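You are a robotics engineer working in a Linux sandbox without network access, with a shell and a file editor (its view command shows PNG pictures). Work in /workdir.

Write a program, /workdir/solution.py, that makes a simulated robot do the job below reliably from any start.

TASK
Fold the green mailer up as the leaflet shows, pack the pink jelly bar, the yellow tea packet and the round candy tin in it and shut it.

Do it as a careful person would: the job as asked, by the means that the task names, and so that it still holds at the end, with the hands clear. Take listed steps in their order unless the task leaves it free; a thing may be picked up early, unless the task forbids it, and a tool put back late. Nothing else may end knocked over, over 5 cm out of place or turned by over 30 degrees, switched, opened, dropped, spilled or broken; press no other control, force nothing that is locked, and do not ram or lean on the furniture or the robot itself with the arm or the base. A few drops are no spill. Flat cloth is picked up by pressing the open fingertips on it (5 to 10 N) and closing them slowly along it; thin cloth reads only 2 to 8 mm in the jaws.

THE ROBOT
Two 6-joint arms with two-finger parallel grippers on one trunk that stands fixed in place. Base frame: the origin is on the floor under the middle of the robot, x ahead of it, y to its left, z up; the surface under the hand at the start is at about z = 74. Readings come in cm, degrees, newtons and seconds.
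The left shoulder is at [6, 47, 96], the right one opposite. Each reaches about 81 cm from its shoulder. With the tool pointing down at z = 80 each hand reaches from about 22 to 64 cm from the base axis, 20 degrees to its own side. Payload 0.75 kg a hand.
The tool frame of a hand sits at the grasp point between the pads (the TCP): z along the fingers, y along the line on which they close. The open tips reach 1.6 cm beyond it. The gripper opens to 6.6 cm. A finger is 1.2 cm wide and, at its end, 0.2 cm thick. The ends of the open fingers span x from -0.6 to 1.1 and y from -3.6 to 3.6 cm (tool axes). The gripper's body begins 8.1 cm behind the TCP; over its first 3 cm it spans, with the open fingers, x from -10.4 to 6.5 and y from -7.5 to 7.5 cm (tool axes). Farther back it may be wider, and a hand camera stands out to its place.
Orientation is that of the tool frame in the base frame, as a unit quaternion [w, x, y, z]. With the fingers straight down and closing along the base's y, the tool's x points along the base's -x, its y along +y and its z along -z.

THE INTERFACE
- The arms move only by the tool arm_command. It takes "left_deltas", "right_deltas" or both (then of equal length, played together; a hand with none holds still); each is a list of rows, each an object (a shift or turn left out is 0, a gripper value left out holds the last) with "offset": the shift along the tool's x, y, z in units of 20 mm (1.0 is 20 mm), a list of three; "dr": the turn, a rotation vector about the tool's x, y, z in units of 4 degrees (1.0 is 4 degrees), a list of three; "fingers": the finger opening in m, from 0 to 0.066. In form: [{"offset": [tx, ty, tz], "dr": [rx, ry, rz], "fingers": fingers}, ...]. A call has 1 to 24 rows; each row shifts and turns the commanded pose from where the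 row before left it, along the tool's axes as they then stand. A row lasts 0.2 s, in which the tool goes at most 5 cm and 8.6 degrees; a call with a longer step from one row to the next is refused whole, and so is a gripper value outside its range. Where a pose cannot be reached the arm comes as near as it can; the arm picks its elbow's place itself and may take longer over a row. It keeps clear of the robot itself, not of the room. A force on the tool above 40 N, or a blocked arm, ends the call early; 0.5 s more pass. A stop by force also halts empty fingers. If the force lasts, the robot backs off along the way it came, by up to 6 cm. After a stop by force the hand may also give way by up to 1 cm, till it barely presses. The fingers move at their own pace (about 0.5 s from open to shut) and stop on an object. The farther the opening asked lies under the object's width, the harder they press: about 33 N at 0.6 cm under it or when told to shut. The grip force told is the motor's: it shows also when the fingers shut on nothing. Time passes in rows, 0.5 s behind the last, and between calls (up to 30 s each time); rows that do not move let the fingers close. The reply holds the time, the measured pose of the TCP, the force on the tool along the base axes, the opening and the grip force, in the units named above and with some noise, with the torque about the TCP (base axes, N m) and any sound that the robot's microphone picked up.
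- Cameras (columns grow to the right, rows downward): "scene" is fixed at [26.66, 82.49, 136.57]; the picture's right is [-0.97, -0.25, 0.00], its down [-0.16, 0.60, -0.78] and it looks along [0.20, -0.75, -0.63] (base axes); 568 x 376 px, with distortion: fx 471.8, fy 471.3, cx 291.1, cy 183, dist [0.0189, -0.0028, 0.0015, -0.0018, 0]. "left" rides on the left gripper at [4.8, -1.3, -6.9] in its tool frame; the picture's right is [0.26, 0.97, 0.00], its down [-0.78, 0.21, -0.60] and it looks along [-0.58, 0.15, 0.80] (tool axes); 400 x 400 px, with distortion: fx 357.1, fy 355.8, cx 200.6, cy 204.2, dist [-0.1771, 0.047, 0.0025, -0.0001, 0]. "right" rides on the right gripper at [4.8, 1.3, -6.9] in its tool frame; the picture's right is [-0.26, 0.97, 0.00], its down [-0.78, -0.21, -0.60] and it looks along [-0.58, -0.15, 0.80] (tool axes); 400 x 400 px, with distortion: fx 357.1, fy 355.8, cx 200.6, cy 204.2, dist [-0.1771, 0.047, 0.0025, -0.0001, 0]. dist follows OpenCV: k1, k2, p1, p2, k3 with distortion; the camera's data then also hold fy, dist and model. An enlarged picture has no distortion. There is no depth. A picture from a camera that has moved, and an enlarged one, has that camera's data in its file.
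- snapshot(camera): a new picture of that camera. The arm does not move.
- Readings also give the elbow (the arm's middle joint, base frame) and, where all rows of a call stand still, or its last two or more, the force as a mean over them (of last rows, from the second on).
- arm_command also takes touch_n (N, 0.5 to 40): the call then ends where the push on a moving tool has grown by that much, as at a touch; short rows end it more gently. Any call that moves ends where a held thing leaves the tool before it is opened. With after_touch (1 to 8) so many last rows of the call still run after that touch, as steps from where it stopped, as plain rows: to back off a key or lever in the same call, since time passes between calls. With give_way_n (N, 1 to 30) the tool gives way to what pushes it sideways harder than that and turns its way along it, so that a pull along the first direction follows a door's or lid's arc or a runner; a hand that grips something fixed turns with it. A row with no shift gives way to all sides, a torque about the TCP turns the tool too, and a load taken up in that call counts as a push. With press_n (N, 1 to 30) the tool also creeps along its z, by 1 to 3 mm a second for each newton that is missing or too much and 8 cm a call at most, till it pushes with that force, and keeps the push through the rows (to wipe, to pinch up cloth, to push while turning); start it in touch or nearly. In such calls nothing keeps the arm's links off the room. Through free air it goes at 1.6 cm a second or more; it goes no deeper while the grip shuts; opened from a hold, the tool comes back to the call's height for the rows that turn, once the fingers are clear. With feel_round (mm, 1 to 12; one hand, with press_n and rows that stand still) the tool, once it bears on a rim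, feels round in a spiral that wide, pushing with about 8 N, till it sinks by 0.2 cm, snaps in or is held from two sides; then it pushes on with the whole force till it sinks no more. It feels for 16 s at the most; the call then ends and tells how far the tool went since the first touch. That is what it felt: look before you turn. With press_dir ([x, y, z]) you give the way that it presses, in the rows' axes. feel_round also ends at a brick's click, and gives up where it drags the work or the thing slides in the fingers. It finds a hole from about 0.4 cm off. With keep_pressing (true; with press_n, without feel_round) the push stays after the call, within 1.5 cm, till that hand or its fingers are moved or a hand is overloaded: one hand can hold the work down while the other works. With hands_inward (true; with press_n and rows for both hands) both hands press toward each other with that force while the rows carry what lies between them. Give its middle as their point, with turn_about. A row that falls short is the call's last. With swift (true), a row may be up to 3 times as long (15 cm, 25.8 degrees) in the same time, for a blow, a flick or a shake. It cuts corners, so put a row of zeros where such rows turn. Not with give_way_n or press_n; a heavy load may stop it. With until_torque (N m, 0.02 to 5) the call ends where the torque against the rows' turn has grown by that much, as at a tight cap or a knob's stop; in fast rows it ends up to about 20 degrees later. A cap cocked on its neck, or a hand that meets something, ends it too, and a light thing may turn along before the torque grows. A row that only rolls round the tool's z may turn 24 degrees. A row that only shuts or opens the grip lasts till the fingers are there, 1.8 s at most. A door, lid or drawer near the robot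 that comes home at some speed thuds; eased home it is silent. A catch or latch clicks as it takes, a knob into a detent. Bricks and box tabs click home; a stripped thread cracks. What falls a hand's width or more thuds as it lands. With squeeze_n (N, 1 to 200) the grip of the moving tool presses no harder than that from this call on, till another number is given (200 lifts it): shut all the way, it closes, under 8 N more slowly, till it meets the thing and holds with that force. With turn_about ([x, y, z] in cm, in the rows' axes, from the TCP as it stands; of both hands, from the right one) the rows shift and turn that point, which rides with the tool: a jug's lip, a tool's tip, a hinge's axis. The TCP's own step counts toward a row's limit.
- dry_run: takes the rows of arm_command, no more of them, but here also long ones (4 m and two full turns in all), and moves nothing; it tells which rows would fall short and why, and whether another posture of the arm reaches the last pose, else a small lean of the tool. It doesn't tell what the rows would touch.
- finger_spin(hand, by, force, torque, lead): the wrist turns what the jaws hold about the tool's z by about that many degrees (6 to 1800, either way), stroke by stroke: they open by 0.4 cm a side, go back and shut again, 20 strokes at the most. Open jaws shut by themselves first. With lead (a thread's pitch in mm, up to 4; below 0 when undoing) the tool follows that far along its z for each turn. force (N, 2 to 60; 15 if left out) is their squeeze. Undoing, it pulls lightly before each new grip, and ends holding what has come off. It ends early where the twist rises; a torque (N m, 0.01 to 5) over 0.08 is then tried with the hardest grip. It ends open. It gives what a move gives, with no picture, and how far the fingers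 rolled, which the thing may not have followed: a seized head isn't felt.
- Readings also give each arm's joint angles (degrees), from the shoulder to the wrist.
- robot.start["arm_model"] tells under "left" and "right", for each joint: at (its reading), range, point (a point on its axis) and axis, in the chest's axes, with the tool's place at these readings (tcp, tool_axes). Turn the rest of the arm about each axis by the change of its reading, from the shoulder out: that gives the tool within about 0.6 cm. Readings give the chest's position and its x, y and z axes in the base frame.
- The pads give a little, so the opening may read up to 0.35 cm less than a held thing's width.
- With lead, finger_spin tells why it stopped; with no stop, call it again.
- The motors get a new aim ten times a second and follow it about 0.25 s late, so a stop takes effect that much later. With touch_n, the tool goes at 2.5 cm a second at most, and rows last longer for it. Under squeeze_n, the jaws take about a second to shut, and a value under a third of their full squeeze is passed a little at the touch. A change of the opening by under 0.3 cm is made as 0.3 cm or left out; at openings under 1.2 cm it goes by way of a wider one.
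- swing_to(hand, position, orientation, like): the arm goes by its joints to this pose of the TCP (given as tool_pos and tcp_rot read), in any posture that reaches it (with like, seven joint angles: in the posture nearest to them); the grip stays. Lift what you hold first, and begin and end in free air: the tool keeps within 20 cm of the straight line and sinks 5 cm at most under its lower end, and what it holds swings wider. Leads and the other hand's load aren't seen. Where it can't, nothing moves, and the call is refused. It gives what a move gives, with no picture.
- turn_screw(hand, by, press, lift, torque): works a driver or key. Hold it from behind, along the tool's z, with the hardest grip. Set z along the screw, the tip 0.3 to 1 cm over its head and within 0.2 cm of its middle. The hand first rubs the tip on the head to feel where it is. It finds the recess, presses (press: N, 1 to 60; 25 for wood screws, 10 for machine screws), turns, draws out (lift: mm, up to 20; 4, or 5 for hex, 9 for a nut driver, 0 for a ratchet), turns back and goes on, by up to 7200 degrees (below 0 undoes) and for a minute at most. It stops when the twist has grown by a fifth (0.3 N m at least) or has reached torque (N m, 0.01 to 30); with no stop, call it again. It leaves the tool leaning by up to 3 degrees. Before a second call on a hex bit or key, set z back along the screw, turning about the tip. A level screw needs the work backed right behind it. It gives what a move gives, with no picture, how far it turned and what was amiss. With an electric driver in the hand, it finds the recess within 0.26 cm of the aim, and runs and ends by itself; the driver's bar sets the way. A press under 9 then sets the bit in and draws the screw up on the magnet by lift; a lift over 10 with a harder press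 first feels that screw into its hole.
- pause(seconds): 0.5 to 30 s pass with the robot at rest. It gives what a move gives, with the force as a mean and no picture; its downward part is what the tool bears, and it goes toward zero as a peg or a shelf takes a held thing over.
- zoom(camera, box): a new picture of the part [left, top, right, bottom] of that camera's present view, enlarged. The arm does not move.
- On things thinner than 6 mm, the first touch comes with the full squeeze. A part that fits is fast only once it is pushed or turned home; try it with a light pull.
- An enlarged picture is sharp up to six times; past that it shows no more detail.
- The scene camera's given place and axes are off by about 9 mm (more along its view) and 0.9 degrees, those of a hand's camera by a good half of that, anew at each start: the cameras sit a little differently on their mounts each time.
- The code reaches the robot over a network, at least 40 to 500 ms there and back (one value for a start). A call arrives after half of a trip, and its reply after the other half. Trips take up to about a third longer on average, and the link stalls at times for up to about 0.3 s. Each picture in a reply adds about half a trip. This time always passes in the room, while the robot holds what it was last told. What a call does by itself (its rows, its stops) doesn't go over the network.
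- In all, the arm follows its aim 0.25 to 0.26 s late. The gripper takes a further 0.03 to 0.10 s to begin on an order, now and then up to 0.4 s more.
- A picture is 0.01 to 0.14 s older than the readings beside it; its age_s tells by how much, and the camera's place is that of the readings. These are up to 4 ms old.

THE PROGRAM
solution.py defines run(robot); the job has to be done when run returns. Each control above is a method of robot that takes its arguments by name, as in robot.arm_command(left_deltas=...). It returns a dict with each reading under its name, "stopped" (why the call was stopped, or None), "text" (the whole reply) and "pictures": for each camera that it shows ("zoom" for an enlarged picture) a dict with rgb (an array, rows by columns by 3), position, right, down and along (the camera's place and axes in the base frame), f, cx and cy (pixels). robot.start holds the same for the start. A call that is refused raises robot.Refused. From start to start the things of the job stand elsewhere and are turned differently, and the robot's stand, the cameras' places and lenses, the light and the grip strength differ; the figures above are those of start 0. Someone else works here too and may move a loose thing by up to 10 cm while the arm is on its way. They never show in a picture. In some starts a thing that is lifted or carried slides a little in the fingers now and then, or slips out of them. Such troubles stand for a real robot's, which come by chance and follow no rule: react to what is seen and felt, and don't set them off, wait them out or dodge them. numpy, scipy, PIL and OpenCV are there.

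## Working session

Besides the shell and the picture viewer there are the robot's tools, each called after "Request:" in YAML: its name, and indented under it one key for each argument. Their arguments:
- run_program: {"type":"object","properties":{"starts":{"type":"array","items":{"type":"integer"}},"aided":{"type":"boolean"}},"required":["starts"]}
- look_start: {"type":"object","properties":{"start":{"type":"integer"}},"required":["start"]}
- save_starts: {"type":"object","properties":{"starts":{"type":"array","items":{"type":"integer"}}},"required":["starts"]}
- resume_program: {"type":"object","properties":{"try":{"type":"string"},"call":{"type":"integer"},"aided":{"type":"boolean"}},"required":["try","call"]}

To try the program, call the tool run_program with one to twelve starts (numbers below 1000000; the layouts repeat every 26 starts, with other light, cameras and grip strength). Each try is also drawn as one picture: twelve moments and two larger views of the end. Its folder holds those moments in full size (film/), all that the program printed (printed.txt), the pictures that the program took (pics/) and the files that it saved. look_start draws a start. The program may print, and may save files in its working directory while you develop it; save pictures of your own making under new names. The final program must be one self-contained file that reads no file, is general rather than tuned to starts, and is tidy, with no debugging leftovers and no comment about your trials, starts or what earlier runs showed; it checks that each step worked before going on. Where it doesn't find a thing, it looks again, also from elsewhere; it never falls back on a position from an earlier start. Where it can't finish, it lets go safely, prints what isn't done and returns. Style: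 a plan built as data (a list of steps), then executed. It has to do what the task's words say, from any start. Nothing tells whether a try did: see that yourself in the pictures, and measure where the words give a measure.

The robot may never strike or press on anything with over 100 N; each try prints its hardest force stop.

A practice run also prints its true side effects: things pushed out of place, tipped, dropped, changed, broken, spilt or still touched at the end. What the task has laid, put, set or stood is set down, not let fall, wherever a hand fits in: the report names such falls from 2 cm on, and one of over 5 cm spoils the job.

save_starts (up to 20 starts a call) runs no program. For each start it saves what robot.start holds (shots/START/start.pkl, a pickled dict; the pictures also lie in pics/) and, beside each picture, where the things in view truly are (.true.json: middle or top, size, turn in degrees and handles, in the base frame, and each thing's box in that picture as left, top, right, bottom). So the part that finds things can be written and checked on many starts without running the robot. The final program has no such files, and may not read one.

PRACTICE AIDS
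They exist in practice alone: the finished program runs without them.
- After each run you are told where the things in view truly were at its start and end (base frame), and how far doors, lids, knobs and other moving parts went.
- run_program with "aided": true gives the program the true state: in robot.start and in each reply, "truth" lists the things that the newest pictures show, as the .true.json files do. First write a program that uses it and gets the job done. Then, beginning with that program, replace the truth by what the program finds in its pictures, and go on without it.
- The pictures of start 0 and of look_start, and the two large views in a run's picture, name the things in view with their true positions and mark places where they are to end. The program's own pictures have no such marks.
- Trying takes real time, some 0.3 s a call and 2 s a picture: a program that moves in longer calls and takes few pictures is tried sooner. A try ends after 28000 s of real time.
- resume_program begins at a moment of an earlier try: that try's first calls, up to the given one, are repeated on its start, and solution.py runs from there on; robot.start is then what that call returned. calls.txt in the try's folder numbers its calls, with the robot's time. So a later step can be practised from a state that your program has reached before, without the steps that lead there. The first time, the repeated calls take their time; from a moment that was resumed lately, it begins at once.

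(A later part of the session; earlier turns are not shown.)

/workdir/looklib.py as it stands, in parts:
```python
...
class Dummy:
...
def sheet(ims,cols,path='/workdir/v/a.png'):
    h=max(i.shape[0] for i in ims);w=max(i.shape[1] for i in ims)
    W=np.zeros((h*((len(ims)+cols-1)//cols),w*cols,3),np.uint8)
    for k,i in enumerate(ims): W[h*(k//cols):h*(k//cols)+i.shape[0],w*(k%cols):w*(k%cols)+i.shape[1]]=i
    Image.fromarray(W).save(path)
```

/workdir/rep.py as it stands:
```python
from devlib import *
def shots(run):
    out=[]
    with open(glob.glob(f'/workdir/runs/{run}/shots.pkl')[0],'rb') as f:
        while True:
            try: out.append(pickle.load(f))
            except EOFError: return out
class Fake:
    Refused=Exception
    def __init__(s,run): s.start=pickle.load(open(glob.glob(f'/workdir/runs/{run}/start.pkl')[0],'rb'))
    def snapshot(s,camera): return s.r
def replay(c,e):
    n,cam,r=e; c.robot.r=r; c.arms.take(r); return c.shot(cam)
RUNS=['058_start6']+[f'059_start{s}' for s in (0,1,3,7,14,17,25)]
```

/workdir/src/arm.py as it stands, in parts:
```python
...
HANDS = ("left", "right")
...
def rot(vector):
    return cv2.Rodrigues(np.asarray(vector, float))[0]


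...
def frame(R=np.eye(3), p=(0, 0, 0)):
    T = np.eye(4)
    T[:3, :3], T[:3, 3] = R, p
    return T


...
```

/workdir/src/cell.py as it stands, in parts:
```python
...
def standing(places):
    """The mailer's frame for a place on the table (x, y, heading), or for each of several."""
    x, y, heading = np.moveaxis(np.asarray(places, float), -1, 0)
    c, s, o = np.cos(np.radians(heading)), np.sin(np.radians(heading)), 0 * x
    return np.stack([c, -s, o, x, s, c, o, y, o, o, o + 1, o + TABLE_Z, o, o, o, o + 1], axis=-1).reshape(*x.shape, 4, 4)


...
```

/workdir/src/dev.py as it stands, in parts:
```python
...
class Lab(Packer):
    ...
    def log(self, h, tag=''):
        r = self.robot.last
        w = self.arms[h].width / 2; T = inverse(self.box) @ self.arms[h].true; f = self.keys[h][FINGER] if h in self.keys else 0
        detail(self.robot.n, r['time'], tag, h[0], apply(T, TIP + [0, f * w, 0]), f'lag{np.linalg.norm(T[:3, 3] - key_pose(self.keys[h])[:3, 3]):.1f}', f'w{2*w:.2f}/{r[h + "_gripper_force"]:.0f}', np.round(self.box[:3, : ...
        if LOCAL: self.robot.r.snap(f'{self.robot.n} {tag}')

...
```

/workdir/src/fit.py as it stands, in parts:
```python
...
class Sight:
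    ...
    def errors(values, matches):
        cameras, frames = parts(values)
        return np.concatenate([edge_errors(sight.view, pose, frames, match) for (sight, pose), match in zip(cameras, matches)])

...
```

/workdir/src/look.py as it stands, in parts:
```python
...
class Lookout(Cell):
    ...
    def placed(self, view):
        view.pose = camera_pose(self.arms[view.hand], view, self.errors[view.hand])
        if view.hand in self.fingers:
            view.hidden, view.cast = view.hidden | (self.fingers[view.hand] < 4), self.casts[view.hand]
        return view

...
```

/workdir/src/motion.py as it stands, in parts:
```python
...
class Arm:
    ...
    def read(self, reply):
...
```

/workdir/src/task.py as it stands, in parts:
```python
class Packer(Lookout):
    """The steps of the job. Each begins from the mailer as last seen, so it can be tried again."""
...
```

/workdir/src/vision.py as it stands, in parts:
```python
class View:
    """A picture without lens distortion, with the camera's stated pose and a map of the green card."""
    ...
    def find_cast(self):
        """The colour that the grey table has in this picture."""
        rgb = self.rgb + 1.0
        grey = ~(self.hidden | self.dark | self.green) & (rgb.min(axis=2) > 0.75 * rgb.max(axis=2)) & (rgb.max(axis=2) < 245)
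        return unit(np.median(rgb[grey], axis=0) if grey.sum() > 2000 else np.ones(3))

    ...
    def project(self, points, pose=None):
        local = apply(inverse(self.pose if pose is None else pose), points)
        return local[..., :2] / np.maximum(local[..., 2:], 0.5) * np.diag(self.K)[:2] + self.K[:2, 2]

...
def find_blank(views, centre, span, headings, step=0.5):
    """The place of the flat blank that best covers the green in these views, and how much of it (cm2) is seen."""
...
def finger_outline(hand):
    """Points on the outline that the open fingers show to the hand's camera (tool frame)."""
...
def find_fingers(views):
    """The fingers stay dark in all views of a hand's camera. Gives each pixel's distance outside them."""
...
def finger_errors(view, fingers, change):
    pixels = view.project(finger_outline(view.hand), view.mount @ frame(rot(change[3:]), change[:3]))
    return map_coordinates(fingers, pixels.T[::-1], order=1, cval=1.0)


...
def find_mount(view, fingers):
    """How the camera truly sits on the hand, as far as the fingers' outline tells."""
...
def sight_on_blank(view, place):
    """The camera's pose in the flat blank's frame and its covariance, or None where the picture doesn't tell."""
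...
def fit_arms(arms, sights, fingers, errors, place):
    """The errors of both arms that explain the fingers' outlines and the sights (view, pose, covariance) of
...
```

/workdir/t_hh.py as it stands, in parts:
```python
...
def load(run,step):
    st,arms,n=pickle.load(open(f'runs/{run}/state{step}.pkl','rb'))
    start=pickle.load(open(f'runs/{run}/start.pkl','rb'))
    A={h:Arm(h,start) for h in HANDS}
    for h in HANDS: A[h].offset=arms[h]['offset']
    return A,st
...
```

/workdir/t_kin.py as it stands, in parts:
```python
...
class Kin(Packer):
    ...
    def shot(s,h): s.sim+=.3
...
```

View /workdir/v/a.png

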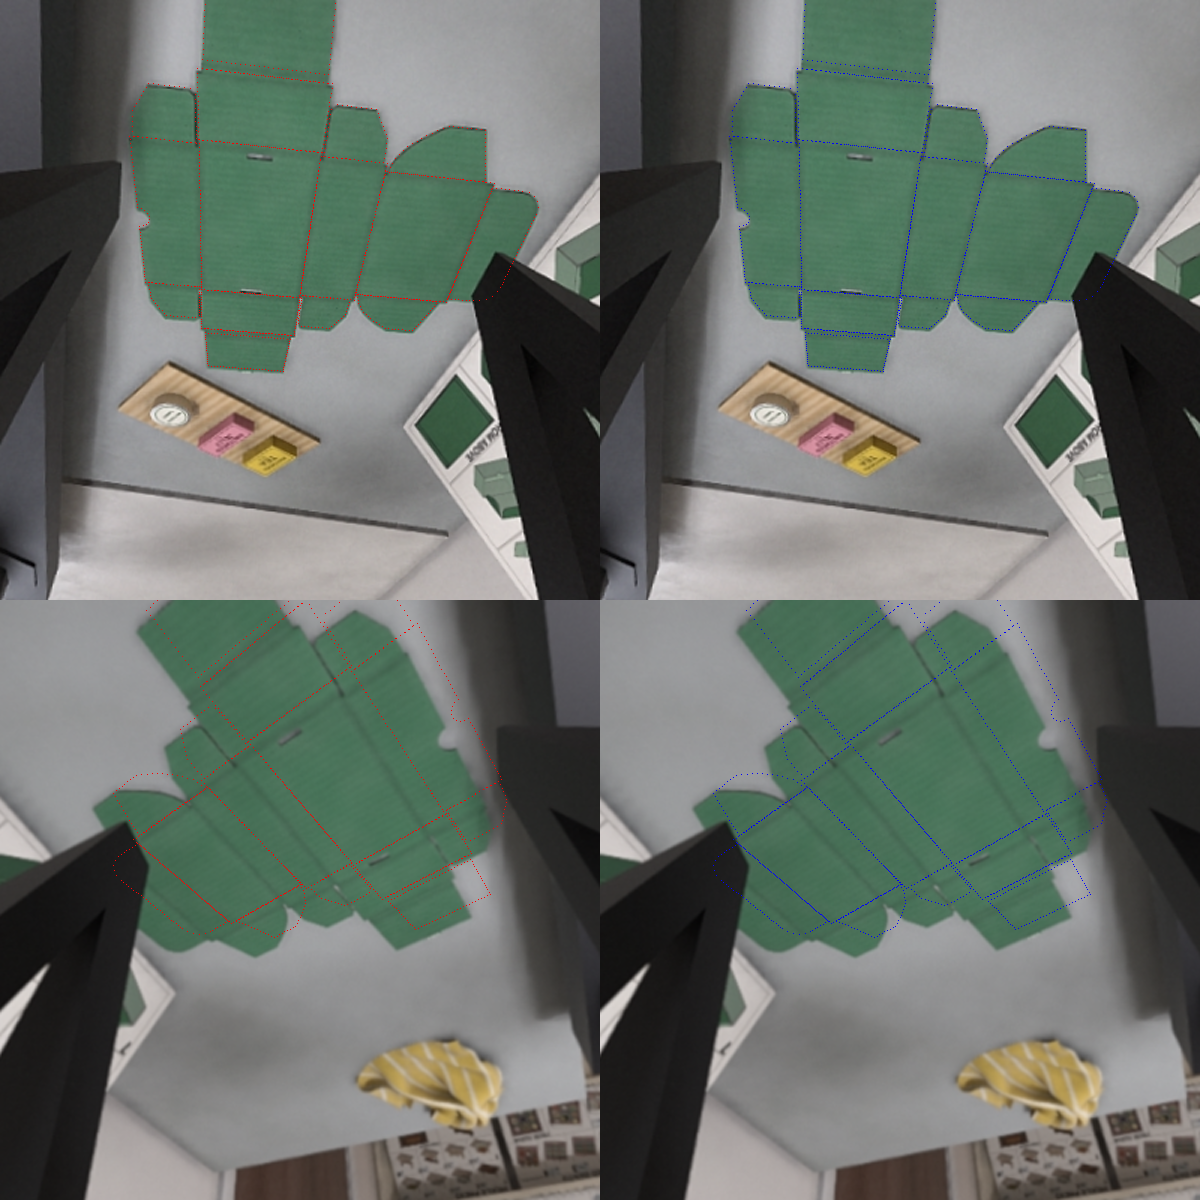

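```bash
cd /workdir && cat src/vision.py | sed -n 1,275p; cat t_cb.py | head -30; ls runs/068_start64 runs/068_start64/pics | head -30
```

```text
class View:
    """A picture without lens distortion, with the camera's stated pose and a map of the green card."""

    def __init__(self, picture):
        rgb = np.ascontiguousarray(picture["rgb"])
        self.K = np.array([[picture["f"], 0, picture["cx"]], [0, picture.get("fy", picture["f"]), picture["cy"]], [0, 0, 1]])
        if "dist" in picture:
            rgb = cv2.undistort(rgb, self.K, np.array(picture["dist"], float))
        self.rgb = rgb
        self.height, self.width = rgb.shape[:2]
        u, _, vt = np.linalg.svd(np.array([picture["right"], picture["down"], picture["along"]], float).T)
        self.stated = frame(u @ vt, picture["position"])
        self.pose = self.stated.copy()
        self.hidden = rgb.max(axis=2) == 0
        self.cast = np.ones(3)
        r, g, b = cv2.GaussianBlur(rgb.astype(np.float32), (0, 0), 0.7).transpose(2, 0, 1)
        excess = np.minimum(g - r, g - (r + b) / 2)
        self.green = (excess > 0.12 * g + 2.5) & (g - b > 0.04 * g)
        core = cv2.erode(self.green.astype(np.uint8), np.ones((3, 3))).astype(np.float32)
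        level = cv2.GaussianBlur(excess * core, (0, 0), 3) / (cv2.GaussianBlur(core, (0, 0), 3) + 1e-4)
        self.soft = np.where(level > 4, np.clip(excess / np.maximum(level, 4), 0, 1), 0).astype(np.float32)
        self.dark = cv2.morphologyEx(((g < 80) & ~self.green).astype(np.uint8), cv2.MORPH_OPEN, np.ones((13, 13))) > 0

    def evidence(self):
        """For each pixel: 1 for green card, -1 for anything else, 0 where the robot may hide it."""
        return np.where(self.hidden | self.dark, 0, 2 * self.soft - 1).astype(np.float32)

    def find_cast(self):
        """The colour that the grey table has in this picture."""
        rgb = self.rgb + 1.0
        grey = ~(self.hidden | self.dark | self.green) & (rgb.min(axis=2) > 0.75 * rgb.max(axis=2)) & (rgb.max(axis=2) < 245)
        return unit(np.median(rgb[grey], axis=0) if grey.sum() > 2000 else np.ones(3))

    def tint(self):
        """Red, green and blue of each pixel, without its brightness and the camera's cast."""
        rgb = (cv2.GaussianBlur(self.rgb.astype(np.float32), (0, 0), 0.7) + 1) / self.cast
        return (rgb / rgb.max(axis=2, keepdims=True)).transpose(2, 0, 1)

    def project(self, points, pose=None):
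        local = apply(inverse(self.pose if pose is None else pose), points)
        return local[..., :2] / np.maximum(local[..., 2:], 0.5) * np.diag(self.K)[:2] + self.K[:2, 2]

    def rays(self, pixels):
        flat = (np.asarray(pixels, float) - self.K[:2, 2]) / np.diag(self.K)[:2]
        return np.concatenate([flat, np.ones_like(flat[..., :1])], axis=-1) @ self.pose[:3, :3].T

    def on_level(self, pixels, z):
        rays = self.rays(pixels)
        return self.pose[:3, 3] + rays * ((z - self.pose[2, 3]) / np.minimum(rays[..., 2:], -1e-3))

    def sample(self, image, pixels, outside=0):
        pixels = np.asarray(pixels, np.float32).reshape(len(pixels), -1, 2)
        return cv2.remap(image.astype(np.float32), pixels[..., 0], pixels[..., 1], cv2.INTER_LINEAR, borderValue=outside)

    def posed(self, pose):
        view = copy(self)
        view.pose = pose
        return view

    def covered(self, hulls, margin):
        """The pixels that these convex bodies cover."""
        mask = np.zeros((self.height, self.width), np.uint8)
        for hull in hulls:
            if apply(inverse(self.pose), hull)[:, 2].min() > 3:
                cv2.fillConvexPoly(mask, cv2.convexHull(self.project(hull).astype(np.int32)), 1)
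        return cv2.distanceTransform(1 - mask, cv2.DIST_L2, 3) <= margin


def outline_in(view, frames, levels):
    """For the outline's samples, at these levels (cm) in the card or, with None, on the side that is seen: their flat
    places, true places, pixels, normals in the picture, and how squarely the card's edge faces the camera there."""
    T = np.array([frames[name] for name in NAMES])[EDGE_PANEL]
    if levels is None:
        above = np.einsum("ni,ni->n", T[:, :3, 2], view.pose[:3, 3] - T[:, :3, 3]) > CARD / 2
        levels = CARD * np.where(EDGE_CUT, above, EDGE_ODD)
    flat = np.c_[EDGE_POINT, levels + np.zeros(len(T)), np.ones(len(T))]
    points = np.einsum("nij,nj->ni", T, flat)[:, :3]
    outward = np.einsum("nij,nj->ni", T[:, :3, :2], EDGE_OUT)
    pixels, sight = view.project(points), view.pose[:3, 3] - points
    along = view.project(points + 0.1 * np.cross(T[:, :3, 2], outward)) - pixels
    normal = along[:, ::-1] * [1, -1] / (np.linalg.norm(along, axis=1, keepdims=True) + 1e-9)
    normal *= np.where(np.sum(normal * (view.project(points + 0.1 * outward) - pixels), axis=1) < 0, -1, 1)[:, None]
    return flat, points, pixels, normal, np.sum(outward * sight, axis=1) / np.linalg.norm(sight, axis=1)


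def match_edges(view, frames, reach, facing_below=1.0):
    """Pairs the mailer's visible outline with green borders in the picture, up to reach pixels away.
    Gives the samples' numbers, flat places, normals in the picture, found pixels, and the numbers looked for."""
    eye = view.pose[:3, 3]
    flat, points, pixels, normal, facing = outline_in(view, frames, None)
    keep = np.flatnonzero((pixels > 4).all(axis=1) & (pixels < [view.width - 5, view.height - 5]).all(axis=1)
                          & (facing * EDGE_CUT < facing_below))
    if len(keep):
        probes = pixels[keep, None] + normal[keep, None] * np.array([-2.5, -0.7, 0.9, 2.2])[:, None]
        depth, green = (v.reshape(-1, 4) for v in cast(frames, eye, view.rays(probes).reshape(-1, 3)))
        own = (points[keep] - eye) @ view.pose[:3, 2]
        clear = view.sample(view.hidden, probes).max(axis=1) == 0
        green = np.where(EDGE_CUT[keep, None], green, np.isfinite(depth))
        keep = keep[clear & green[:, :2].all(axis=1) & ~green[:, 2:].any(axis=1) & (np.abs(depth[:, 1] - own) < 0.5)]
    if not len(keep):
        return keep, flat[keep], normal[keep], pixels[keep], keep
    steps = np.arange(-reach - 3, reach + 3.01, 0.5)
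    trail = pixels[keep, None] + normal[keep, None] * steps[:, None]
    profile = view.sample(view.soft, trail)
    blocked = view.sample(view.hidden | view.dark, trail, 1) > 0
    fall = (profile[:, :-8] + profile[:, 1:-7] - profile[:, 7:-1] - profile[:, 8:]) / 2
    fall[blocked[:, :-8] | blocked[:, 8:]] = 0
    best = np.argmax(fall * np.exp(-0.5 * (steps[4:-4] / reach) ** 2), axis=1)
    rows = np.arange(len(keep))
    window = profile[rows[:, None], best[:, None] + np.arange(9)]
    drop = np.maximum(window[:, :-1] - window[:, 1:], 0) ** 2
    offset = steps[best] + (drop @ (np.arange(8) * 0.5 + 0.25)) / (drop.sum(axis=1) + 1e-9)
    good = fall[rows, best] > 0.45
    hit = keep[good]
    return hit, flat[hit], normal[hit], pixels[hit] + normal[hit] * offset[good, None], keep


def edge_errors(view, pose, frames, match):
    numbers, flat, normal, found = match[:4]
    T = np.array([frames[name] for name in NAMES])[EDGE_PANEL[numbers]]
    return np.sum((view.project(np.einsum("nij,nj->ni", T, flat)[:, :3], pose) - found) * normal, axis=1)


def refine(values, spread, errors, matcher, reaches):
    """Robust least squares round a prior (values, spread), matching anew for each reach.
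    Gives the new values and their covariance."""
    prior, values = np.array(values, float), np.array(values, float)
    information = np.diag(1 / np.array(spread, float) ** 2) if np.ndim(spread) == 1 else np.linalg.inv(spread)
    nudge = 1e-3 * np.sqrt(np.diag(np.linalg.inv(information)))
    for reach in reaches:
        matches = matcher(values, reach)
        error = errors(values, matches)
        slope = np.array([(errors(values + np.eye(len(values))[k] * nudge[k], matches) - error) / nudge[k]
                          for k in range(len(values))]).T
        step = np.zeros(len(values))
        for scale in np.geomspace(max(reach / 2, 1.0), max(reach / 6, 0.8), 5):
            weight = 1 / (1 + ((error + slope @ step) / scale) ** 2) ** 2 / (2 * scale) ** 2
            normal = slope.T @ (slope * weight[:, None]) + information
            step = -np.linalg.solve(normal, slope.T @ (weight * error) + information @ (values - prior))
        values = values + step
    return values, np.linalg.inv(normal)


def nudged(pose, change):
    """The pose shifted and turned (base axes) about its own origin."""
    return frame(rot(change[3:]) @ pose[:3, :3], pose[:3, 3] + change[:3])


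def level_grid(centre, span, step, z=TABLE_Z + CARD):
    """Points of a level square, as rows (y) by columns (x)."""
    ticks = np.arange(-span, span + step / 2, step)
    x, y = np.meshgrid(centre[0] + ticks, centre[1] + ticks)
    return np.dstack([x, y, np.full_like(x, z)])


def find_blank(views, centre, span, headings, step=0.5):
    """The place of the flat blank that best covers the green in these views, and how much of it (cm2) is seen."""
    grid = level_grid(centre, span + 28, step)
    evidence = np.clip(sum(view.sample(view.evidence(), view.project(grid)) for view in views), -1, 1)
    local = level_grid((0, 0), 28, step)[..., :2]
    best = []
    for heading in headings:
        shape = (panel_at(local @ rz(np.radians(heading))[:2, :2]) >= 0).astype(np.float32)
        _, score, _, corner = cv2.minMaxLoc(cv2.matchTemplate(evidence, shape, cv2.TM_CCORR))
        best.append((score * step ** 2, *(np.array(centre[:2]) - span + step * np.array(corner)), heading))
    return np.array(max(best)[1:]), max(best)[0]


def top_view(views, maps, grid):
    """The sum of one map a view over a grid of points, where the robot doesn't hide them."""
    total = np.zeros(grid.shape[:2], np.float32)
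    for view, values in zip(views, maps):
        rays = grid - view.pose[:3, 3]
        free = (rays @ view.pose[:3, 2] > 10) & (grid[..., 0] + rays[..., 0] * 9.5 / rays[..., 2] > 17.5) & (grid[..., 0] > 15)
        total += free * view.sample(values * ~(view.hidden | view.dark), view.project(grid))
    return total


def survey(views, box, step=0.5):
    """From views of the table round the flat blank: the table's near edge, the leaflet's foot and the board's pose."""
    grid = level_grid((40, 0), 48, step)
    x, y = grid[..., 0], grid[..., 1]
    blank = cv2.dilate((panel_at(apply(inverse(box), grid)[..., :2]) >= 0).astype(np.uint8), np.ones((7, 7))) > 0
    warm = [np.where(r - np.minimum(g, b) > 0.18, 0.5, -0.5) for r, g, b in map(View.tint, views)]
    warm = np.clip(top_view(views, warm, grid), -1, 1)
    floor = warm * ~blank * (np.abs(y - box[1, 3]) < 16) * (x < box[0, 3])
    table_x = x[0, np.argmax(np.cumsum(floor.sum(axis=0) + 1e-3))] + step / 2
    drawn = (top_view(views, [view.green for view in views], grid) > 0.9) & ~blank & (np.abs(y - 12) < 30)
    far = x[blank].max() - 1.5
    leaflet_x = np.min(x[(cv2.erode(drawn.astype(np.uint8), np.ones((3, 3))) > 0) & (x > far - 6)], initial=75) - 3.5
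    local, found = level_grid((0, 0), 17, step), []
    for heading in range(0, 180, 3):
        outside = (np.abs(local @ rz(np.radians(heading)))[..., :2] - np.array(BOARD[:2]) / 2).max(axis=2)
        shape = np.where(outside < 0, 1, -1.5 * (outside < 2)).astype(np.float32)
        _, score, _, corner = cv2.minMaxLoc(cv2.filter2D(warm * (x > table_x), -1, shape) * (x > table_x + 5))
        found.append((score * step ** 2, x[corner[::-1]], y[corner[::-1]], heading))
    if max(found)[0] < 250:
        raise Trouble("the board is not seen")
    return table_x, max(leaflet_x, far), standing(max(found)[1:])


def find_packet(view, name, near, span, level):
    """The pose of the pink or the yellow packet that stands on this level, or None."""
    size = np.array(ITEMS[name])
    r, g, b = view.tint()
    coloured = (r - g > 0.18) & (b - g > -0.05) if name == "jelly bar" else (g - b > 0.34) & (r > 0.97) & (g > 0.72)
    coloured = cv2.morphologyEx(coloured.astype(np.uint8), cv2.MORPH_CLOSE, np.ones((7, 7))) > 0
    evidence = np.where(view.hidden, 0, np.where(coloured, 1, view.dark - 1.0)).astype(np.float32)
    grid, local = level_grid(near, span, 0.3, level + 1.2), level_grid((0, 0), 4.8, 0.3)
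    top, found = view.sample(evidence, view.project(grid)), []
    for heading in range(0, 180, 10):
        shape = (np.abs(local @ rz(np.radians(heading)))[..., :2] < size[:2] / 2).all(axis=2).astype(np.float32)
        _, score, _, corner = cv2.minMaxLoc(cv2.filter2D(top, -1, shape / shape.sum(), borderType=cv2.BORDER_CONSTANT))
        found.append((score, *grid[corner[::-1]][:2], heading))

    def pose(place):
        return frame(rz(np.radians(place[2])), (*place[:2], level))

    def misfit(place):
        outline = cv2.convexHull(np.round(8 * view.project(apply(pose(place), block(size)))).astype(np.int32))
        mask = cv2.fillConvexPoly(np.zeros(evidence.shape, np.uint8), outline, 255, cv2.LINE_AA, 3)
        return -np.vdot(mask.astype(np.float32), evidence)

    score, *place = max(found)
    if score < 0.35:
        return None
    simplex = place + np.vstack([np.zeros(3), np.diag([0.5, 0.5, 8])])
    return pose(minimize(misfit, place, method="Nelder-Mead", options={"initial_simplex": simplex, "maxfev": 90}).x)


def find_tin(view, near, span, level, step=0.1):
    """The pose of the tin that stands on this level, known by the dark ring on its pale lid, or None."""
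    grid = level_grid(near, span, step, level + ITEMS["candy tin"][2])
    pixels = view.project(grid)
    light = np.log(cv2.GaussianBlur(view.sample(view.rgb[..., 0], pixels), (0, 0), 0.7) + 5)
    pale = view.sample((view.tint().min(axis=0) > 0.8) & ~view.hidden & ~view.dark, pixels)

    def round_about(image, radius):
        return np.array([cv2.warpAffine(image, np.array([[1, 0, radius / step * np.cos(a)], [0, 1, radius / step * np.sin(a)]]),
                                        image.shape) for a in np.arange(20) * np.pi / 10])

    contrast = 0.6 * round_about(light, 1.5) + 0.4 * round_about(light, 2.08) - round_about(light, 1.82)
    lettered = cv2.blur(np.abs(light - cv2.blur(light, (7, 7))), (17, 17)) > 0.018
    score = np.sort(contrast * round_about(pale, 1.5) * round_about(pale, 2.2), axis=0)[5:11].mean(axis=0) * lettered
    _, best, _, corner = cv2.minMaxLoc(cv2.GaussianBlur(score, (0, 0), 0.7))
    return frame(p=(*grid[corner[::-1]][:2], level)) if best > 0.03 else None


def find_item(view, name, near, span, level):
    return find_tin(view, near, span, level) if name == "candy tin" else find_packet(view, name, near, span, level)


@lru_cache(None)
def finger_outline(hand):
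    """Points on the outline that the open fingers show to the hand's camera (tool frame)."""
    points = []
    for sign, upper, lower, taper, rim, flare in (
            (1, (0.76, 3.3, 1.67), (-0.26, 3.3, 1.72), -0.102, 0.11, (0.206, 0.411, -1)),
            (-1, (0.74, 3.3, 1.7), (-0.27, 3.3, 1.76), -0.214, 0.08, (0.197, 0.448, -1))):
        edges = [np.linspace(upper, lower, 7)[1:-1], lower + np.outer(np.linspace(0.3, 3.5, 8), (taper, 0, -1)),
                 np.add(upper, (0, rim, 0)) + np.outer(np.linspace(0.3, 2.2, 6), flare)]
        points.append(np.vstack(edges) * [1, sign if hand == "right" else -sign, 1])
    return np.vstack(points)


def find_fingers(views):
    """The fingers stay dark in all views of a hand's camera. Gives each pixel's distance outside them."""
    bright = cv2.GaussianBlur(np.sort([view.rgb.max(axis=2) for view in views], axis=0)[-2], (0, 0), 0.8)
    plain = np.mean([view.green for view in views], axis=0) < 0.3
    dark = plain & (bright < cv2.threshold(bright[plain], 0, 1, cv2.THRESH_OTSU)[0])
    labels = cv2.connectedComponents(cv2.morphologyEx(dark.astype(np.uint8), cv2.MORPH_OPEN, np.ones((5, 5))))[1]
    mask = np.isin(labels, 1 + np.argsort(-np.bincount(labels.ravel())[1:])[:2]).astype(np.uint8)
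    distance = cv2.distanceTransform(1 - mask, cv2.DIST_L2, 5) - cv2.distanceTransform(mask, cv2.DIST_L2, 5) + mask - 0.5
import re,glob,sys
def val(l,k):
    m=re.search(r' '+k+r'=(-?\d+)',l); return int(m.group(1)) if m else None
def pos(l):
    m=re.search(r'\[(\d+\.\d), (-?\d+\.\d), 7',l); return float(m.group(1)) if m else 0
for d in sorted(sum((glob.glob(f'runs/{r}*') for r in sys.argv[1:]),[])):
    t=open(d+'/detail.txt').read(); out=[]
    m=re.search(rf'== 4 .*?(== 5 |\Z)',t,re.S)
    if not m: continue
    L=m.group(0).split('\n')
    for i,l in enumerate(L):
        a=re.search(rf' to r \[\s*(\d+\.\d*)\s+-4',l)
        if a:
            j=[k for k in range(i) if ' go l' in L[k]][-1]
            out.append(f"lay{val(L[j],'bw')} x{pos(L[j])} "+' '.join(f"{val(x,'bw')}({pos(x)-pos(L[j]):.1f})" for x in L[i:i+4]))
    print(d[5:].replace('_start','/'),' | '.join(out))
runs/068_start64:
calls.txt
detail.txt
film
film.png
log.txt
looks.pkl
pics
printed.txt
solution.py
start.pkl
state0.pkl
state1.pkl
text.txt

runs/068_start64/pics:
000_left.json
000_left.png
000_right.json
000_right.png
000_scene.json
000_scene.png
003_scene.json
003_scene.png
004_left.json
004_left.png
005_right.json
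005_right.png
009_left.json
009_left.png
```

```bash
cd /workdir && sed -n 275,350p src/vision.py; cat t_cal2.py | head -50; cat runs/068_start64/pics/009_left.json | head -c 600
```

```text
    distance = cv2.distanceTransform(1 - mask, cv2.DIST_L2, 5) - cv2.distanceTransform(mask, cv2.DIST_L2, 5) + mask - 0.5
    return cv2.GaussianBlur(distance.astype(float), (0, 0), 1)


def finger_errors(view, fingers, change):
    pixels = view.project(finger_outline(view.hand), view.mount @ frame(rot(change[3:]), change[:3]))
    return map_coordinates(fingers, pixels.T[::-1], order=1, cval=1.0)


MOUNT_SPREAD = np.array([0.35, 0.35, 0.9, 0.006, 0.006, 0.006])


def find_mount(view, fingers):
    """How the camera truly sits on the hand, as far as the fingers' outline tells."""
    def errors(x):
        return np.r_[finger_errors(view, fingers, x * MOUNT_SPREAD), x]

    fits = [least_squares(errors, [0, 0, along, 0, 0, 0], loss="soft_l1") for along in (-2, -1, 0, 1, 2)]
    return min(fits, key=lambda fit: fit.cost).x * MOUNT_SPREAD


def sight_on_blank(view, place):
    """The camera's pose in the flat blank's frame and its covariance, or None where the picture doesn't tell."""
    place, seen = find_blank([view], place, 8, place[2] + np.arange(-14, 15, 2))
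    start, frames = inverse(standing(place)) @ view.pose, panel_frames({})

    def matcher(change, reach):
        return match_edges(view.posed(nudged(start, change)), frames, reach)

    def errors(change, match):
        return edge_errors(view, nudged(start, change), frames, match)

    change, covariance = refine(np.zeros(6), [2, 2, 1.5, 0.06, 0.06, 0.03], errors, matcher, [20, 14, 10, 6, 4, 3, 3])
    match = matcher(change, 3)
    good = np.sum(np.abs(errors(change, match)) < 1.2)
    return (nudged(start, change), covariance) if seen > 60 and good > max(40, 0.6 * len(match[4])) else None


def camera_pose(arm, view, errors):
    """Where a hand's camera truly was, given the errors of the six joints and of its mount."""
    return arm.kin.pose(view.joints + errors[:6]) @ view.mount @ frame(rot(errors[9:]), errors[6:9])


def fit_arms(arms, sights, fingers, errors, place):
    """The errors of both arms that explain the fingers' outlines and the sights (view, pose, covariance) of
    one blank. Gives them, the blank's place and each sight's misfit."""
    spread = np.r_[np.tile(np.r_[np.radians([1, 0.6, 0.6, 3, 2, 3]), MOUNT_SPREAD], 2), 5, 5, 10]
    play = np.diag([0.04] * 3 + [0.0012] * 3) ** 2
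    whiten = [np.linalg.inv(np.linalg.cholesky(covariance + play)) for _, _, covariance in sights]
    samples = {view.hand: view for view, _, _ in sights}

    def parts(x):
        return dict(zip(HANDS, (x * spread)[:24].reshape(2, 12))), place + (x * spread)[24:]

    def misfits(x):
        errors, place = parts(x)
        cameras = inverse(standing(place)) @ [camera_pose(arms[view.hand], view, errors[view.hand]) for view, _, _ in sights]
        return np.array([scale @ np.r_[camera[:3, 3] - pose[:3, 3], cv2.Rodrigues(camera[:3, :3] @ pose[:3, :3].T)[0][:, 0]]
                         for camera, (_, pose, _), scale in zip(cameras, sights, whiten)])

    def residuals(x):
        outlines = [finger_errors(view, fingers[hand], parts(x)[0][hand][6:]) / 2 for hand, view in samples.items()]
        return np.concatenate([misfits(x).ravel(), *outlines, x])

    x = least_squares(residuals, np.r_[errors["left"], errors["right"], 0, 0, 0] / spread, loss="soft_l1", f_scale=2, max_nfev=15).x
    return *parts(x), np.sqrt(np.mean(misfits(x) ** 2, axis=1))


def aimed(hand, target, bearing, elevation, distance, spin=0):
    """The tool's pose from which its camera sees a point between the fingertips, looking along this bearing."""
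    eye = np.array([4.8, -1.3 if hand == "left" else 1.3, -6.9])
    gaze = unit(TIP - eye)
    x, y, z = tool_axes(0) @ gaze
    R = (rz(np.radians(bearing)) @ ry(np.radians(elevation)) @ rx(np.radians(spin)) @ ry(np.arcsin(z))
         @ rz(-np.arctan2(y, x)) @ tool_axes(0))
    return frame(R, target - R @ (eye + distance * gaze))
from devlib import *
from scipy.optimize import least_squares
res=pickle.load(open('v/cal.pkl','rb'))
for run in ['006_start6','006_start1']:
  log=pickle.load(open(f'runs/{run}/log.pkl','rb'))
  for h in HANDS:
    K=Kinematics(h,log[0][2])
    D=[(e[1],e[2],e[3],View(e[5]).stated,P) for r,e,P,B,f in res if r==run and e[0]==h and f>0.3]
    mount=[inverse(d[2])@d[3] for d in D]
    def grav(q):
        el,wr,T=K.links(q); rad=rz(q[0])[:,0]
        hand=wr+T[:3,2]*8
        t4=np.cross(hand-wr,-UP)@(rz(q[0])@ry(q[1]+q[2]-np.pi/2)@rx(q[3])[:,1])
        t3=np.cross(hand-wr,-UP)@(rz(q[0])@ry(q[1]+q[2]-np.pi/2)[:,0])
        return np.array([0,(wr-K.shoulder)@rad/45-1,(wr-el)@rad/28-1,t3/8,t4/8,0])
    for mode in ['off','off+base','off+grav','off+sign','off+way','all']:
        def f(x,raw=False):
            out=[]
            for (q,way,pose,st,P),M in zip(D,mount):
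                g=grav(q)
                qq=q+x[:6]+x[15:21]*g+x[21:27]*way+x[27:33]*np.tanh(g*8)*[0,0,0,1,1,0]
                T=K.pose(qq)@inverse(K.pose(q))@pose
                T[:3,3]+=x[12:15]
                C=T@nudged(M,x[6:12])
                tipc=inverse(M)@np.r_[TIP,1]
                out.append(np.r_[((C@tipc)-(P@tipc))[:3],np.degrees(rotvec(C[:3,:3]@P[:3,:3].T))])
            out=np.array(out)
            if raw: return out
            sd=np.r_[[.06]*6,[.4]*3,[.01]*3,[1 if mode in('off+base','all') else 1e-4]*3,[.02 if mode in('off+grav','all') else 1e-6]*6,[.01 if mode in('off+way','all') else 1e-6]*6,[.02 if mode in('off+sign','all') else 1e-6]*6]
            return np.r_[(out/[.07,.07,.07,.25,.25,.25]).ravel(),x/sd]
        r=least_squares(f,np.zeros(33),x_scale=0.01); x=r.x
        print(run[-1],h[0],mode.ljust(8),'rms',np.sqrt((f(x,True)**2).mean(0)),'dq',np.degrees(x[:6]).round(1),'mnt',x[6:9].round(2),np.degrees(x[9:12]).round(1),x[12:15] if 'base' in mode or mode=='all' else '',np.degrees(x[15:21]).round(1) if mode in('off+grav','all') else '',np.degrees(x[21:27]).round(1) if mode in('off+way','all') else '',np.degrees(x[30:32]).round(1) if mode in('off+sign','all') else '')
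{"position": [43.0, 53.32, 102.16], "right": [0.2696, -0.7985, 0.5383], "down": [-0.8368, 0.0824, 0.5412], "along": [-0.4765, -0.5964, -0.6459], "f": 357.1, "cx": 200.6, "cy": 204.2, "fy": 355.8, "dist": [-0.1771, 0.047, 0.0025, -0.0001, 0], "model": "radial", "age_s": 0.117}
```

```bash
cd /workdir && head -c 1800 t_c8.py; echo ......; head -c 900 t_c7.py; grep -n -A14 -- '--- 8 ' runs/068_start64/text.txt | cut -c1-150 | head -20; grep -h found runs/06[78]*/log.txt | cut -c1-140; grep -h '^miss' runs/06[78]*/log.txt | tr '\n' ' '
```

```text
from rep import *
import time
out={}; ims=[]
for run in RUNS:
    t=time.time(); c=Lookout(Fake(run)); S=shots(run); B=fine_box(c.robot.start['truth']+S[0][2]['truth'])
    place,seen=find_blank([View(c.robot.start['pictures'][n]) for n in ('scene','left','right')],(38,5),28,range(-180,180,4)); c.box=standing(place)
    V=[replay(c,e) for e in S if e[1]!='scene']; c.learn(V[:22]); V=[c.placed(v) for v in V]
    print(run,(inverse(B)@c.box)[:2,3],[np.degrees(c.errors[h][:6]).round(1) for h in HANDS],round(time.time()-t,1))
    out[run]=(c.errors,c.fingers,c.box,c.casts)
    x,y=np.meshgrid(np.arange(8,80,.25),np.arange(50,-45,-.25)); G=np.dstack([x,y,x*0+74]); st=[]
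    for v in V:
        px=v.project(G); im=v.sample(v.rgb,px); bad=(v.sample(v.hidden,px,1)>0)|(((G-v.pose[:3,3])@v.pose[:3,2])<5); im[bad]=np.nan; st.append(im)
    import warnings; warnings.simplefilter('ignore')
    m=np.nan_to_num(np.nanmedian(st,axis=0)).astype(np.uint8).copy()
    for k in range(10,80,10): cv2.putText(m,str(k),((k-8)*4-8,12),0,.4,(255,255,0),1)
    cv2.putText(m,run[9:],(5,370),0,.6,(255,0,0),2); ims.append(m)
sheet(ims,4); pickle.dump(out,open('cal.pkl','wb'))
......
from t_c6 import *
# global terms: flex per joint, backlash by sign of torque, scale of joint readings
names=['k2','k3','k4','k5','b4','b5','b2']+[f's{j+1}' for j in range(6)]
def mk(g): return lambda q,t: np.array([0,g[0]*t[1]+g[6]*np.tanh(t[1]*2),g[1]*t[2],g[2]*t[3]+g[4]*np.tanh(t[3]*10),g[3]*t[4]+g[5]*np.tanh(t[4]*10),0])+g[7:13]*q
H=np.zeros((13,13)); b=np.zeros(13); tot=0
for run in RUNS:
    x,cost,B=fit(run,known=True); L,R=D[run,'left'],D[run,'right']
    def f(x,g): return np.r_[sight_err(L,x[:12],B,mk(g)).ravel(),sight_err(R,x[12:24],B,mk(g)).ravel(),.5*finger_errors('left',L['view'],L['F'],x[6:12]*MOUNT_SPREAD),.5*finger_errors('right',R['view'],R['F'],x[18:24]*MOUNT_SPREAD),x]
    g=np.zeros(13); e=f(x,g); w=(1+(e/2)**2)**-.25
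    Jx=np.array([(f(x+1e-4*s,g)-e)/1e-4 for s in np.eye(27)]).T*w[:,None]; Jg=np.array([(f(x,g+1e-5*s)-e)/1e-5 for s in np.eye(13)]).T*w[:,None]
    P=89:--- 8 snapshot {'camera': 'left'} None 
90-taken
91---- 9 arm_command {'right_deltas': 14} None 
92-time: 16.6
93-left_tool_pos: [39.07, 48.16, 96.61]
94-left_tcp_rot: [0.277, 0.959, 0.024, 0.056]
95-left_force: [4.5, 3.2, -1.6]
96-left_wrist_torque: [-0.18, 0.04, -0.05]
97-left_gripper_width: 6.61
98-left_gripper_force: 0.1
99-left_joint angles: [-20.9, -0.6, 0.0, 115.6, 34.0, 73.3, 149.5]
100-left_elbow: [11.29, 49.0, 126.1]
101-right_tool_pos: [33.16, -3.86, 96.76]
102-right_tcp_rot: [-0.164, 0.711, -0.683, -0.014]
103-right_force: [9.9, 16.1, 0.9]
found [ 30.8   19.2  -10.26] 21.25 62.0 [ 36.5 -17. ] [ 0.3  0.3 -0.3 -1.   0.4  2.4] [ 0.6  0.3 -0.5 -0.4 -0.1 -0. ]
found [35.8  23.27  5.12] 20.75 65.0 [ 39.  -13.5] [-0.5  0.4 -0.2  3.   1.2 -2.9] [ 0.3  0.5 -0.9  0.7 -0.1  3.2]
found [34.14 18.23 31.02] 17.25 60.0 [ 34.  -18.5] [-0.   0.1 -0.3 -1.  -1.  -2.6] [ 0.1  0.4 -0.3 -0.3 -0.8  2.3]
found [31.59 24.58 -4.49] 15.25 59.5 [ 37.5 -12. ] [ 0.5 -0.3  0.7 -1.   0.2  1.8] [-0.  -0.3  0.4  0.2  0.9  0.9]
  ! 418 Trouble('the tea packet is not found') ['pack']
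  ! 420 Trouble('the tea packet is not found') ['pack']
  ! 422 Trouble('the tea packet is not found') ['pack']
  ! 424 Trouble('the tea packet is not found') ['pack']
  ! 426 Trouble('the tea packet is not found') ['pack']
found [ 33.79  23.88 -38.81] 17.25 58.5 [ 38.  -10.5] [ 0.8 -0.2  0.3 -2.5 -0.7 -2.2] [ 1.2  0.6 -0.9 -2.2 -1.3  0.9]
found [32.51 20.85 26.43] 21.25 62.0 [39.5 -9. ] [ 0.6  0.2 -0.3 -3.2 -1.   0.2] [-0.3  0.2  0.1 -0.5  0.2 -1.8]
found [ 29.25   8.77 -32.6 ] 16.75 59.5 [ 36.  -19.5] [ 0.2 -0.1 -0.1 -3.3 -1.2 -0.1] [ 0.8  0.7 -0.4 -3.5  0.4  2.8]
found [ 33.53  18.09 -16.57] 17.25 59.5 [ 36.5 -12.5] [-0.1  0.2 -0.5 -0.4 -0.4  2.9] [ 0.8  0.3 -0.2 -1.9 -1.8 -1.4]
found [43.53 17.29 10.62] 26.25 69.5 [46.5 -9. ] [ 0.8 -0.  -0.1 -2.5 -0.8 -0.4] [ 1.   0.4 -0.5 -2.2 -1.3 -3. ]
found [42.65 19.36 -5.84] 31.25 71.5 [ 51.5 -11.5] [-1.   0.1 -0.4  1.1 -1.3  0.5] [-0.6  0.1 -0.   0.3  0.3 -2.4]
found [35.74 23.26  4.8 ] 20.75 65.5 [ 39.  -13.5] [-0.7  0.5 -0.3  2.9  1.2 -2.8] [ 0.3  0.2 -0.5  0.7 -0.1  3.3]
found [34.17 18.41 30.81] 17.25 60.0 [ 34. -18.] [ 0.1 -0.  -0.2 -1.  -1.  -2.1] [ 0.   0.2 -0.2 -0.2 -0.8  2.6]
found [ 30.93  19.12 -10.3 ] 21.25 62.5 [ 37.5 -17. ] [ 0.1  0.2 -0.2 -0.9  0.4  2.4] [ 0.4  0.2 -0.4 -0.4 -0.2  0. ]
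found [32.04 25.03 -2.97] 16.75 60.5 [ 38.5 -11. ] [ 1.5 -0.4  0.7 -1.1  0.2  1.5] [ 0.5 -0.8 -1.1 -0.7  2.1  1.6]
found [ 33.86  23.84 -38.86] 17.25 59.0 [ 37.5 -11. ] [ 0.8 -0.1  0.2 -2.4 -0.7 -1.7] [ 1.2  0.6 -0.9 -2.2 -1.3  0.8]
found [32.29 20.88 26.42] 21.25 61.5 [39.5 -9. ] [ 0.4 -0.1 -0.1 -3.1 -1.1 -0.2] [-0.1  0.2  0.1 -0.4  0.1 -1.4]
found [ 29.25   8.77 -32.72] 17.25 58.5 [ 36.5 -19.5] [ 0.3  0.2 -0.3 -3.4 -1.2  0.1] [ 0.8  0.7 -0.4 -3.5  0.4  2.7]
found [ 33.52  18.02 -16.52] 17.25 59.5 [ 37.  -12.5] [-0.1  0.3 -0.5 -0.4 -0.4  2.6] [ 0.8  0.3 -0.3 -1.9 -1.7 -1.7]
found [43.55 17.29 10.65] 26.25 69.5 [46.5 -9. ] [ 0.7  0.1 -0.1 -2.6 -0.8 -0.2] [ 0.9  0.7 -0.7 -2.3 -1.2 -3.4]
found [42.62 19.36 -5.79] 31.25 71.5 [ 51.5 -11.5] [-0.9  0.4 -0.6  1.  -1.3  0.4] [-0.5  0.1  0.   0.3  0.2 -1.9]
miss [-0.1  0. ] 0.0 miss [-0.23  0.34] 0.3 miss [ 0.34 -0.17] -0.3 miss [-0.45  0.08] -0.0 miss [0.16 0.03] 0.3 miss [ 0.31 -0.35] -0.6 miss [ 0.16 -0.53] 0.3 miss [ 0.38 -0.03] 0.5 miss [ 0.3  -0.14] 0.2 miss [ 0.34 -0.28] -0.4 miss [-0.29  0.33] -0.1 miss [0.37 0.01] -0.5 miss [ 0.03 -0.08] -0.0 miss [-0.01  0.53] 1.5 miss [ 0.24 -0.01] 0.3 miss [ 0.09 -0.32] -0.6 miss [ 0.12 -0.52] -0.1 miss [ 0.37 -0.11] 0.5 miss [ 0.33 -0.12] 0.3 miss [ 0.32 -0.32] -0.4 
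```

```bash
cd /workdir && cat rep.py | head -50
```

```text
from devlib import *
def shots(run):
    out=[]
    with open(glob.glob(f'/workdir/runs/{run}/shots.pkl')[0],'rb') as f:
        while True:
            try: out.append(pickle.load(f))
            except EOFError: return out
class Fake:
    Refused=Exception
    def __init__(s,run): s.start=pickle.load(open(glob.glob(f'/workdir/runs/{run}/start.pkl')[0],'rb'))
    def snapshot(s,camera): return s.r
def replay(c,e):
    n,cam,r=e; c.robot.r=r; c.arms.take(r); return c.shot(cam)
RUNS=['058_start6']+[f'059_start{s}' for s in (0,1,3,7,14,17,25)]
```

```bash
cd /workdir && cat > callib.py <<'E'
"""Rebuild the calibration views of a run from its text and pictures."""
from looklib import *
import json,re,ast,os
def calls(run):
    last={}
    for part in open(f'/workdir/runs/{run}/text.txt').read().split('--- ')[1:]:
        head,*lines=part.split('\n'); n,name=head.split()[:2]
        for l in lines:
            k,_,v=l.partition(': ')
            if k.startswith(('left_','right_')):
                try: last[k]=ast.literal_eval(v)
                except Exception: pass
        yield int(n),name,head,dict(last,text='')
def cal_views(run,c,skip=0):
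    files={h:sorted(glob.glob(f'/workdir/runs/{run}/pics/*_{h}.png'))[1:] for h in HANDS}
    seen={h:0 for h in HANDS}; views=[]
    end=int(re.findall(r'^1 \[(\d+)\]',open(f'/workdir/runs/{run}/log.txt').read(),re.M)[0])
    for n,name,head,r in calls(run):
        if n>end: break
        if name!='snapshot' or 'scene' in head: continue
        h='left' if 'left' in head else 'right'; f=files[h][seen[h]]; seen[h]+=1
        pic=json.load(open(f[:-3]+'json')); pic['rgb']=np.array(Image.open(f).convert('RGB'))
        c.robot.snapshot=lambda camera: {'pictures':{camera:pic}}
        for a in HANDS: c.arms[a].read(r)
        views.append(c.shot(h)); views[-1].n=n
    return views
def fresh(run):
    start=pickle.load(open(f'/workdir/runs/{run}/start.pkl','rb')); c=Packer(Dummy(start))
    V=cal_views(run,c)
    place,seen=find_blank([View(start['pictures']['scene']),*V[:2]],(38,5),28,range(-180,180,4)); c.box=standing(place)
    return c,V[2:24],start
E
cat > t_c9.py <<'E'
from callib import *
import sys
run=sys.argv[1]; c,V,start=fresh(run); print(c.place(),len(V))
for hand in HANDS:
    own=[v for v in V if v.hand==hand]
    c.fingers[hand]=find_fingers(own); c.casts[hand]=np.median([v.find_cast() for v in own],axis=0); c.errors[hand][6:]=find_mount(own[0],c.fingers[hand])
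    print(hand,c.errors[hand][6:9],np.degrees(c.errors[hand][9:]),'fingerr',np.abs(finger_errors(own[0],c.fingers[hand],c.errors[hand][6:])).mean())
S=[(v,*s) for v in V if (s:=sight_on_blank(c.placed(v),c.place()))]
print([(v.n,v.hand[0]) for v,_,_ in S])
e,p,m=fit_arms(c.arms,S,c.fingers,c.errors,c.place()); print(p,m.round(1),[(np.degrees(e[h][:6]).round(1),e[h][6:9].round(2),np.degrees(e[h][9:]).round(1)) for h in HANDS])
ims=[]
for h in HANDS:
    own=[v for v in V if v.hand==h]; im=own[0].rgb.copy(); im[np.abs(c.fingers[h])<.7]=(255,0,0)
    for q in own[0].project(finger_outline(h),own[0].mount@frame(rot(e[h][9:]),e[h][6:9])): cv2.circle(im,tuple(q.round().astype(int)),1,(0,255,255),-1)
    ims+=[im,np.dstack([np.sort([v.rgb.max(axis=2) for v in own],axis=0)[-2]]*3)]
sheet(ims,4)
E
python t_c9.py 068_start64
```

```text
[30.5 24.5 -4. ] 22
left [-0.05 -0.12  0.46] [-0.02  0.05  0.22] fingerr 0.34557813818819855
right [-0.94  2.37  1.67] [-0.03  0.22  0.78] fingerr 3.501055125166301
[(8, 'l'), (11, 'r'), (13, 'l'), (16, 'r'), (18, 'l'), (20, 'r'), (22, 'l'), (24, 'r'), (26, 'l'), (28, 'r'), (30, 'l'), (32, 'r'), (34, 'l'), (36, 'r'), (38, 'l'), (40, 'r'), (42, 'l'), (44, 'r'), (46, 'l'), (48, 'r'), (51, 'l'), (53, 'r')]
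[32.04 25.03 -2.97] [ 1.7 24.2  1.6  4.7  1.9  1.2  1.4  1.2  1.3  1.3  1.6  1.2  1.5  1.1  1.2  1.3  1.7  1.2  2.2  1.1  1.9 26.5] [(array([ 1.5, -0.4,  0.7, -1.1,  0.2,  1.5]), array([-0.09, -0.14,  0.47]), array([ 0.1, -0.1,  0.1])), (array([ 0.5, -0.8, -1.1, -0.7,  2.1,  1.6]), array([-0.77,  2.19,  1.73]), array([ 0.4, -0.2,  0.4]))]
```

View /workdir/v/a.png

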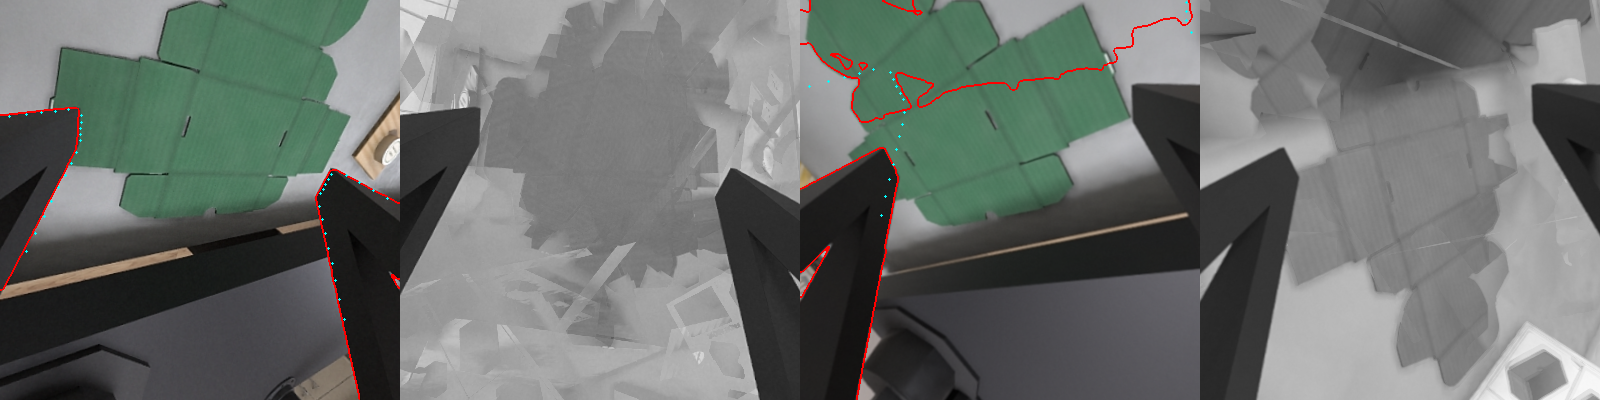

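```bash
cd /workdir && sed -n 1,75p src/model.py | grep -n -A32 "def hand_hulls" | head -60; python t_c9.py 068_start54; ls -d runs/06* | wc -l
```

```text
[35.  25.5  4. ] 22
left [ 0.13 -0.05  0.33] [-0.09  0.53 -0.46] fingerr 0.3309924809340244
right [-0.01 -6.87  0.52] [ 0.22 -0.01 -0.01] fingerr 1.0
[(8, 'l'), (11, 'r'), (13, 'l'), (15, 'r'), (17, 'l'), (19, 'r'), (21, 'l'), (23, 'r'), (25, 'l'), (27, 'r'), (29, 'l'), (31, 'r'), (33, 'l'), (35, 'r'), (37, 'l'), (39, 'r'), (41, 'l'), (43, 'r'), (45, 'l'), (48, 'r'), (50, 'l'), (52, 'r')]
[36.9  24.41  8.1 ] [ 2.2  6.7  3.1  7.6  3.9  7.1  3.2  6.9  1.6  6.9  5.3  6.9  1.2  6.7  3.2  6.9  1.9 29.8  1.8 63.   5.4 53.5] [(array([ 1.4, -0. , -0.1,  3. ,  0.9, -3.5]), array([ 0.12, -0.04,  0.43]), array([-0.1,  0.5, -0.5])), (array([ 1.4, -0.1,  0.1,  1.8, -4.7,  2.7]), array([ 0.05, -6.49, -0.02]), array([ 0.1, -0. , -0. ]))]
45
```

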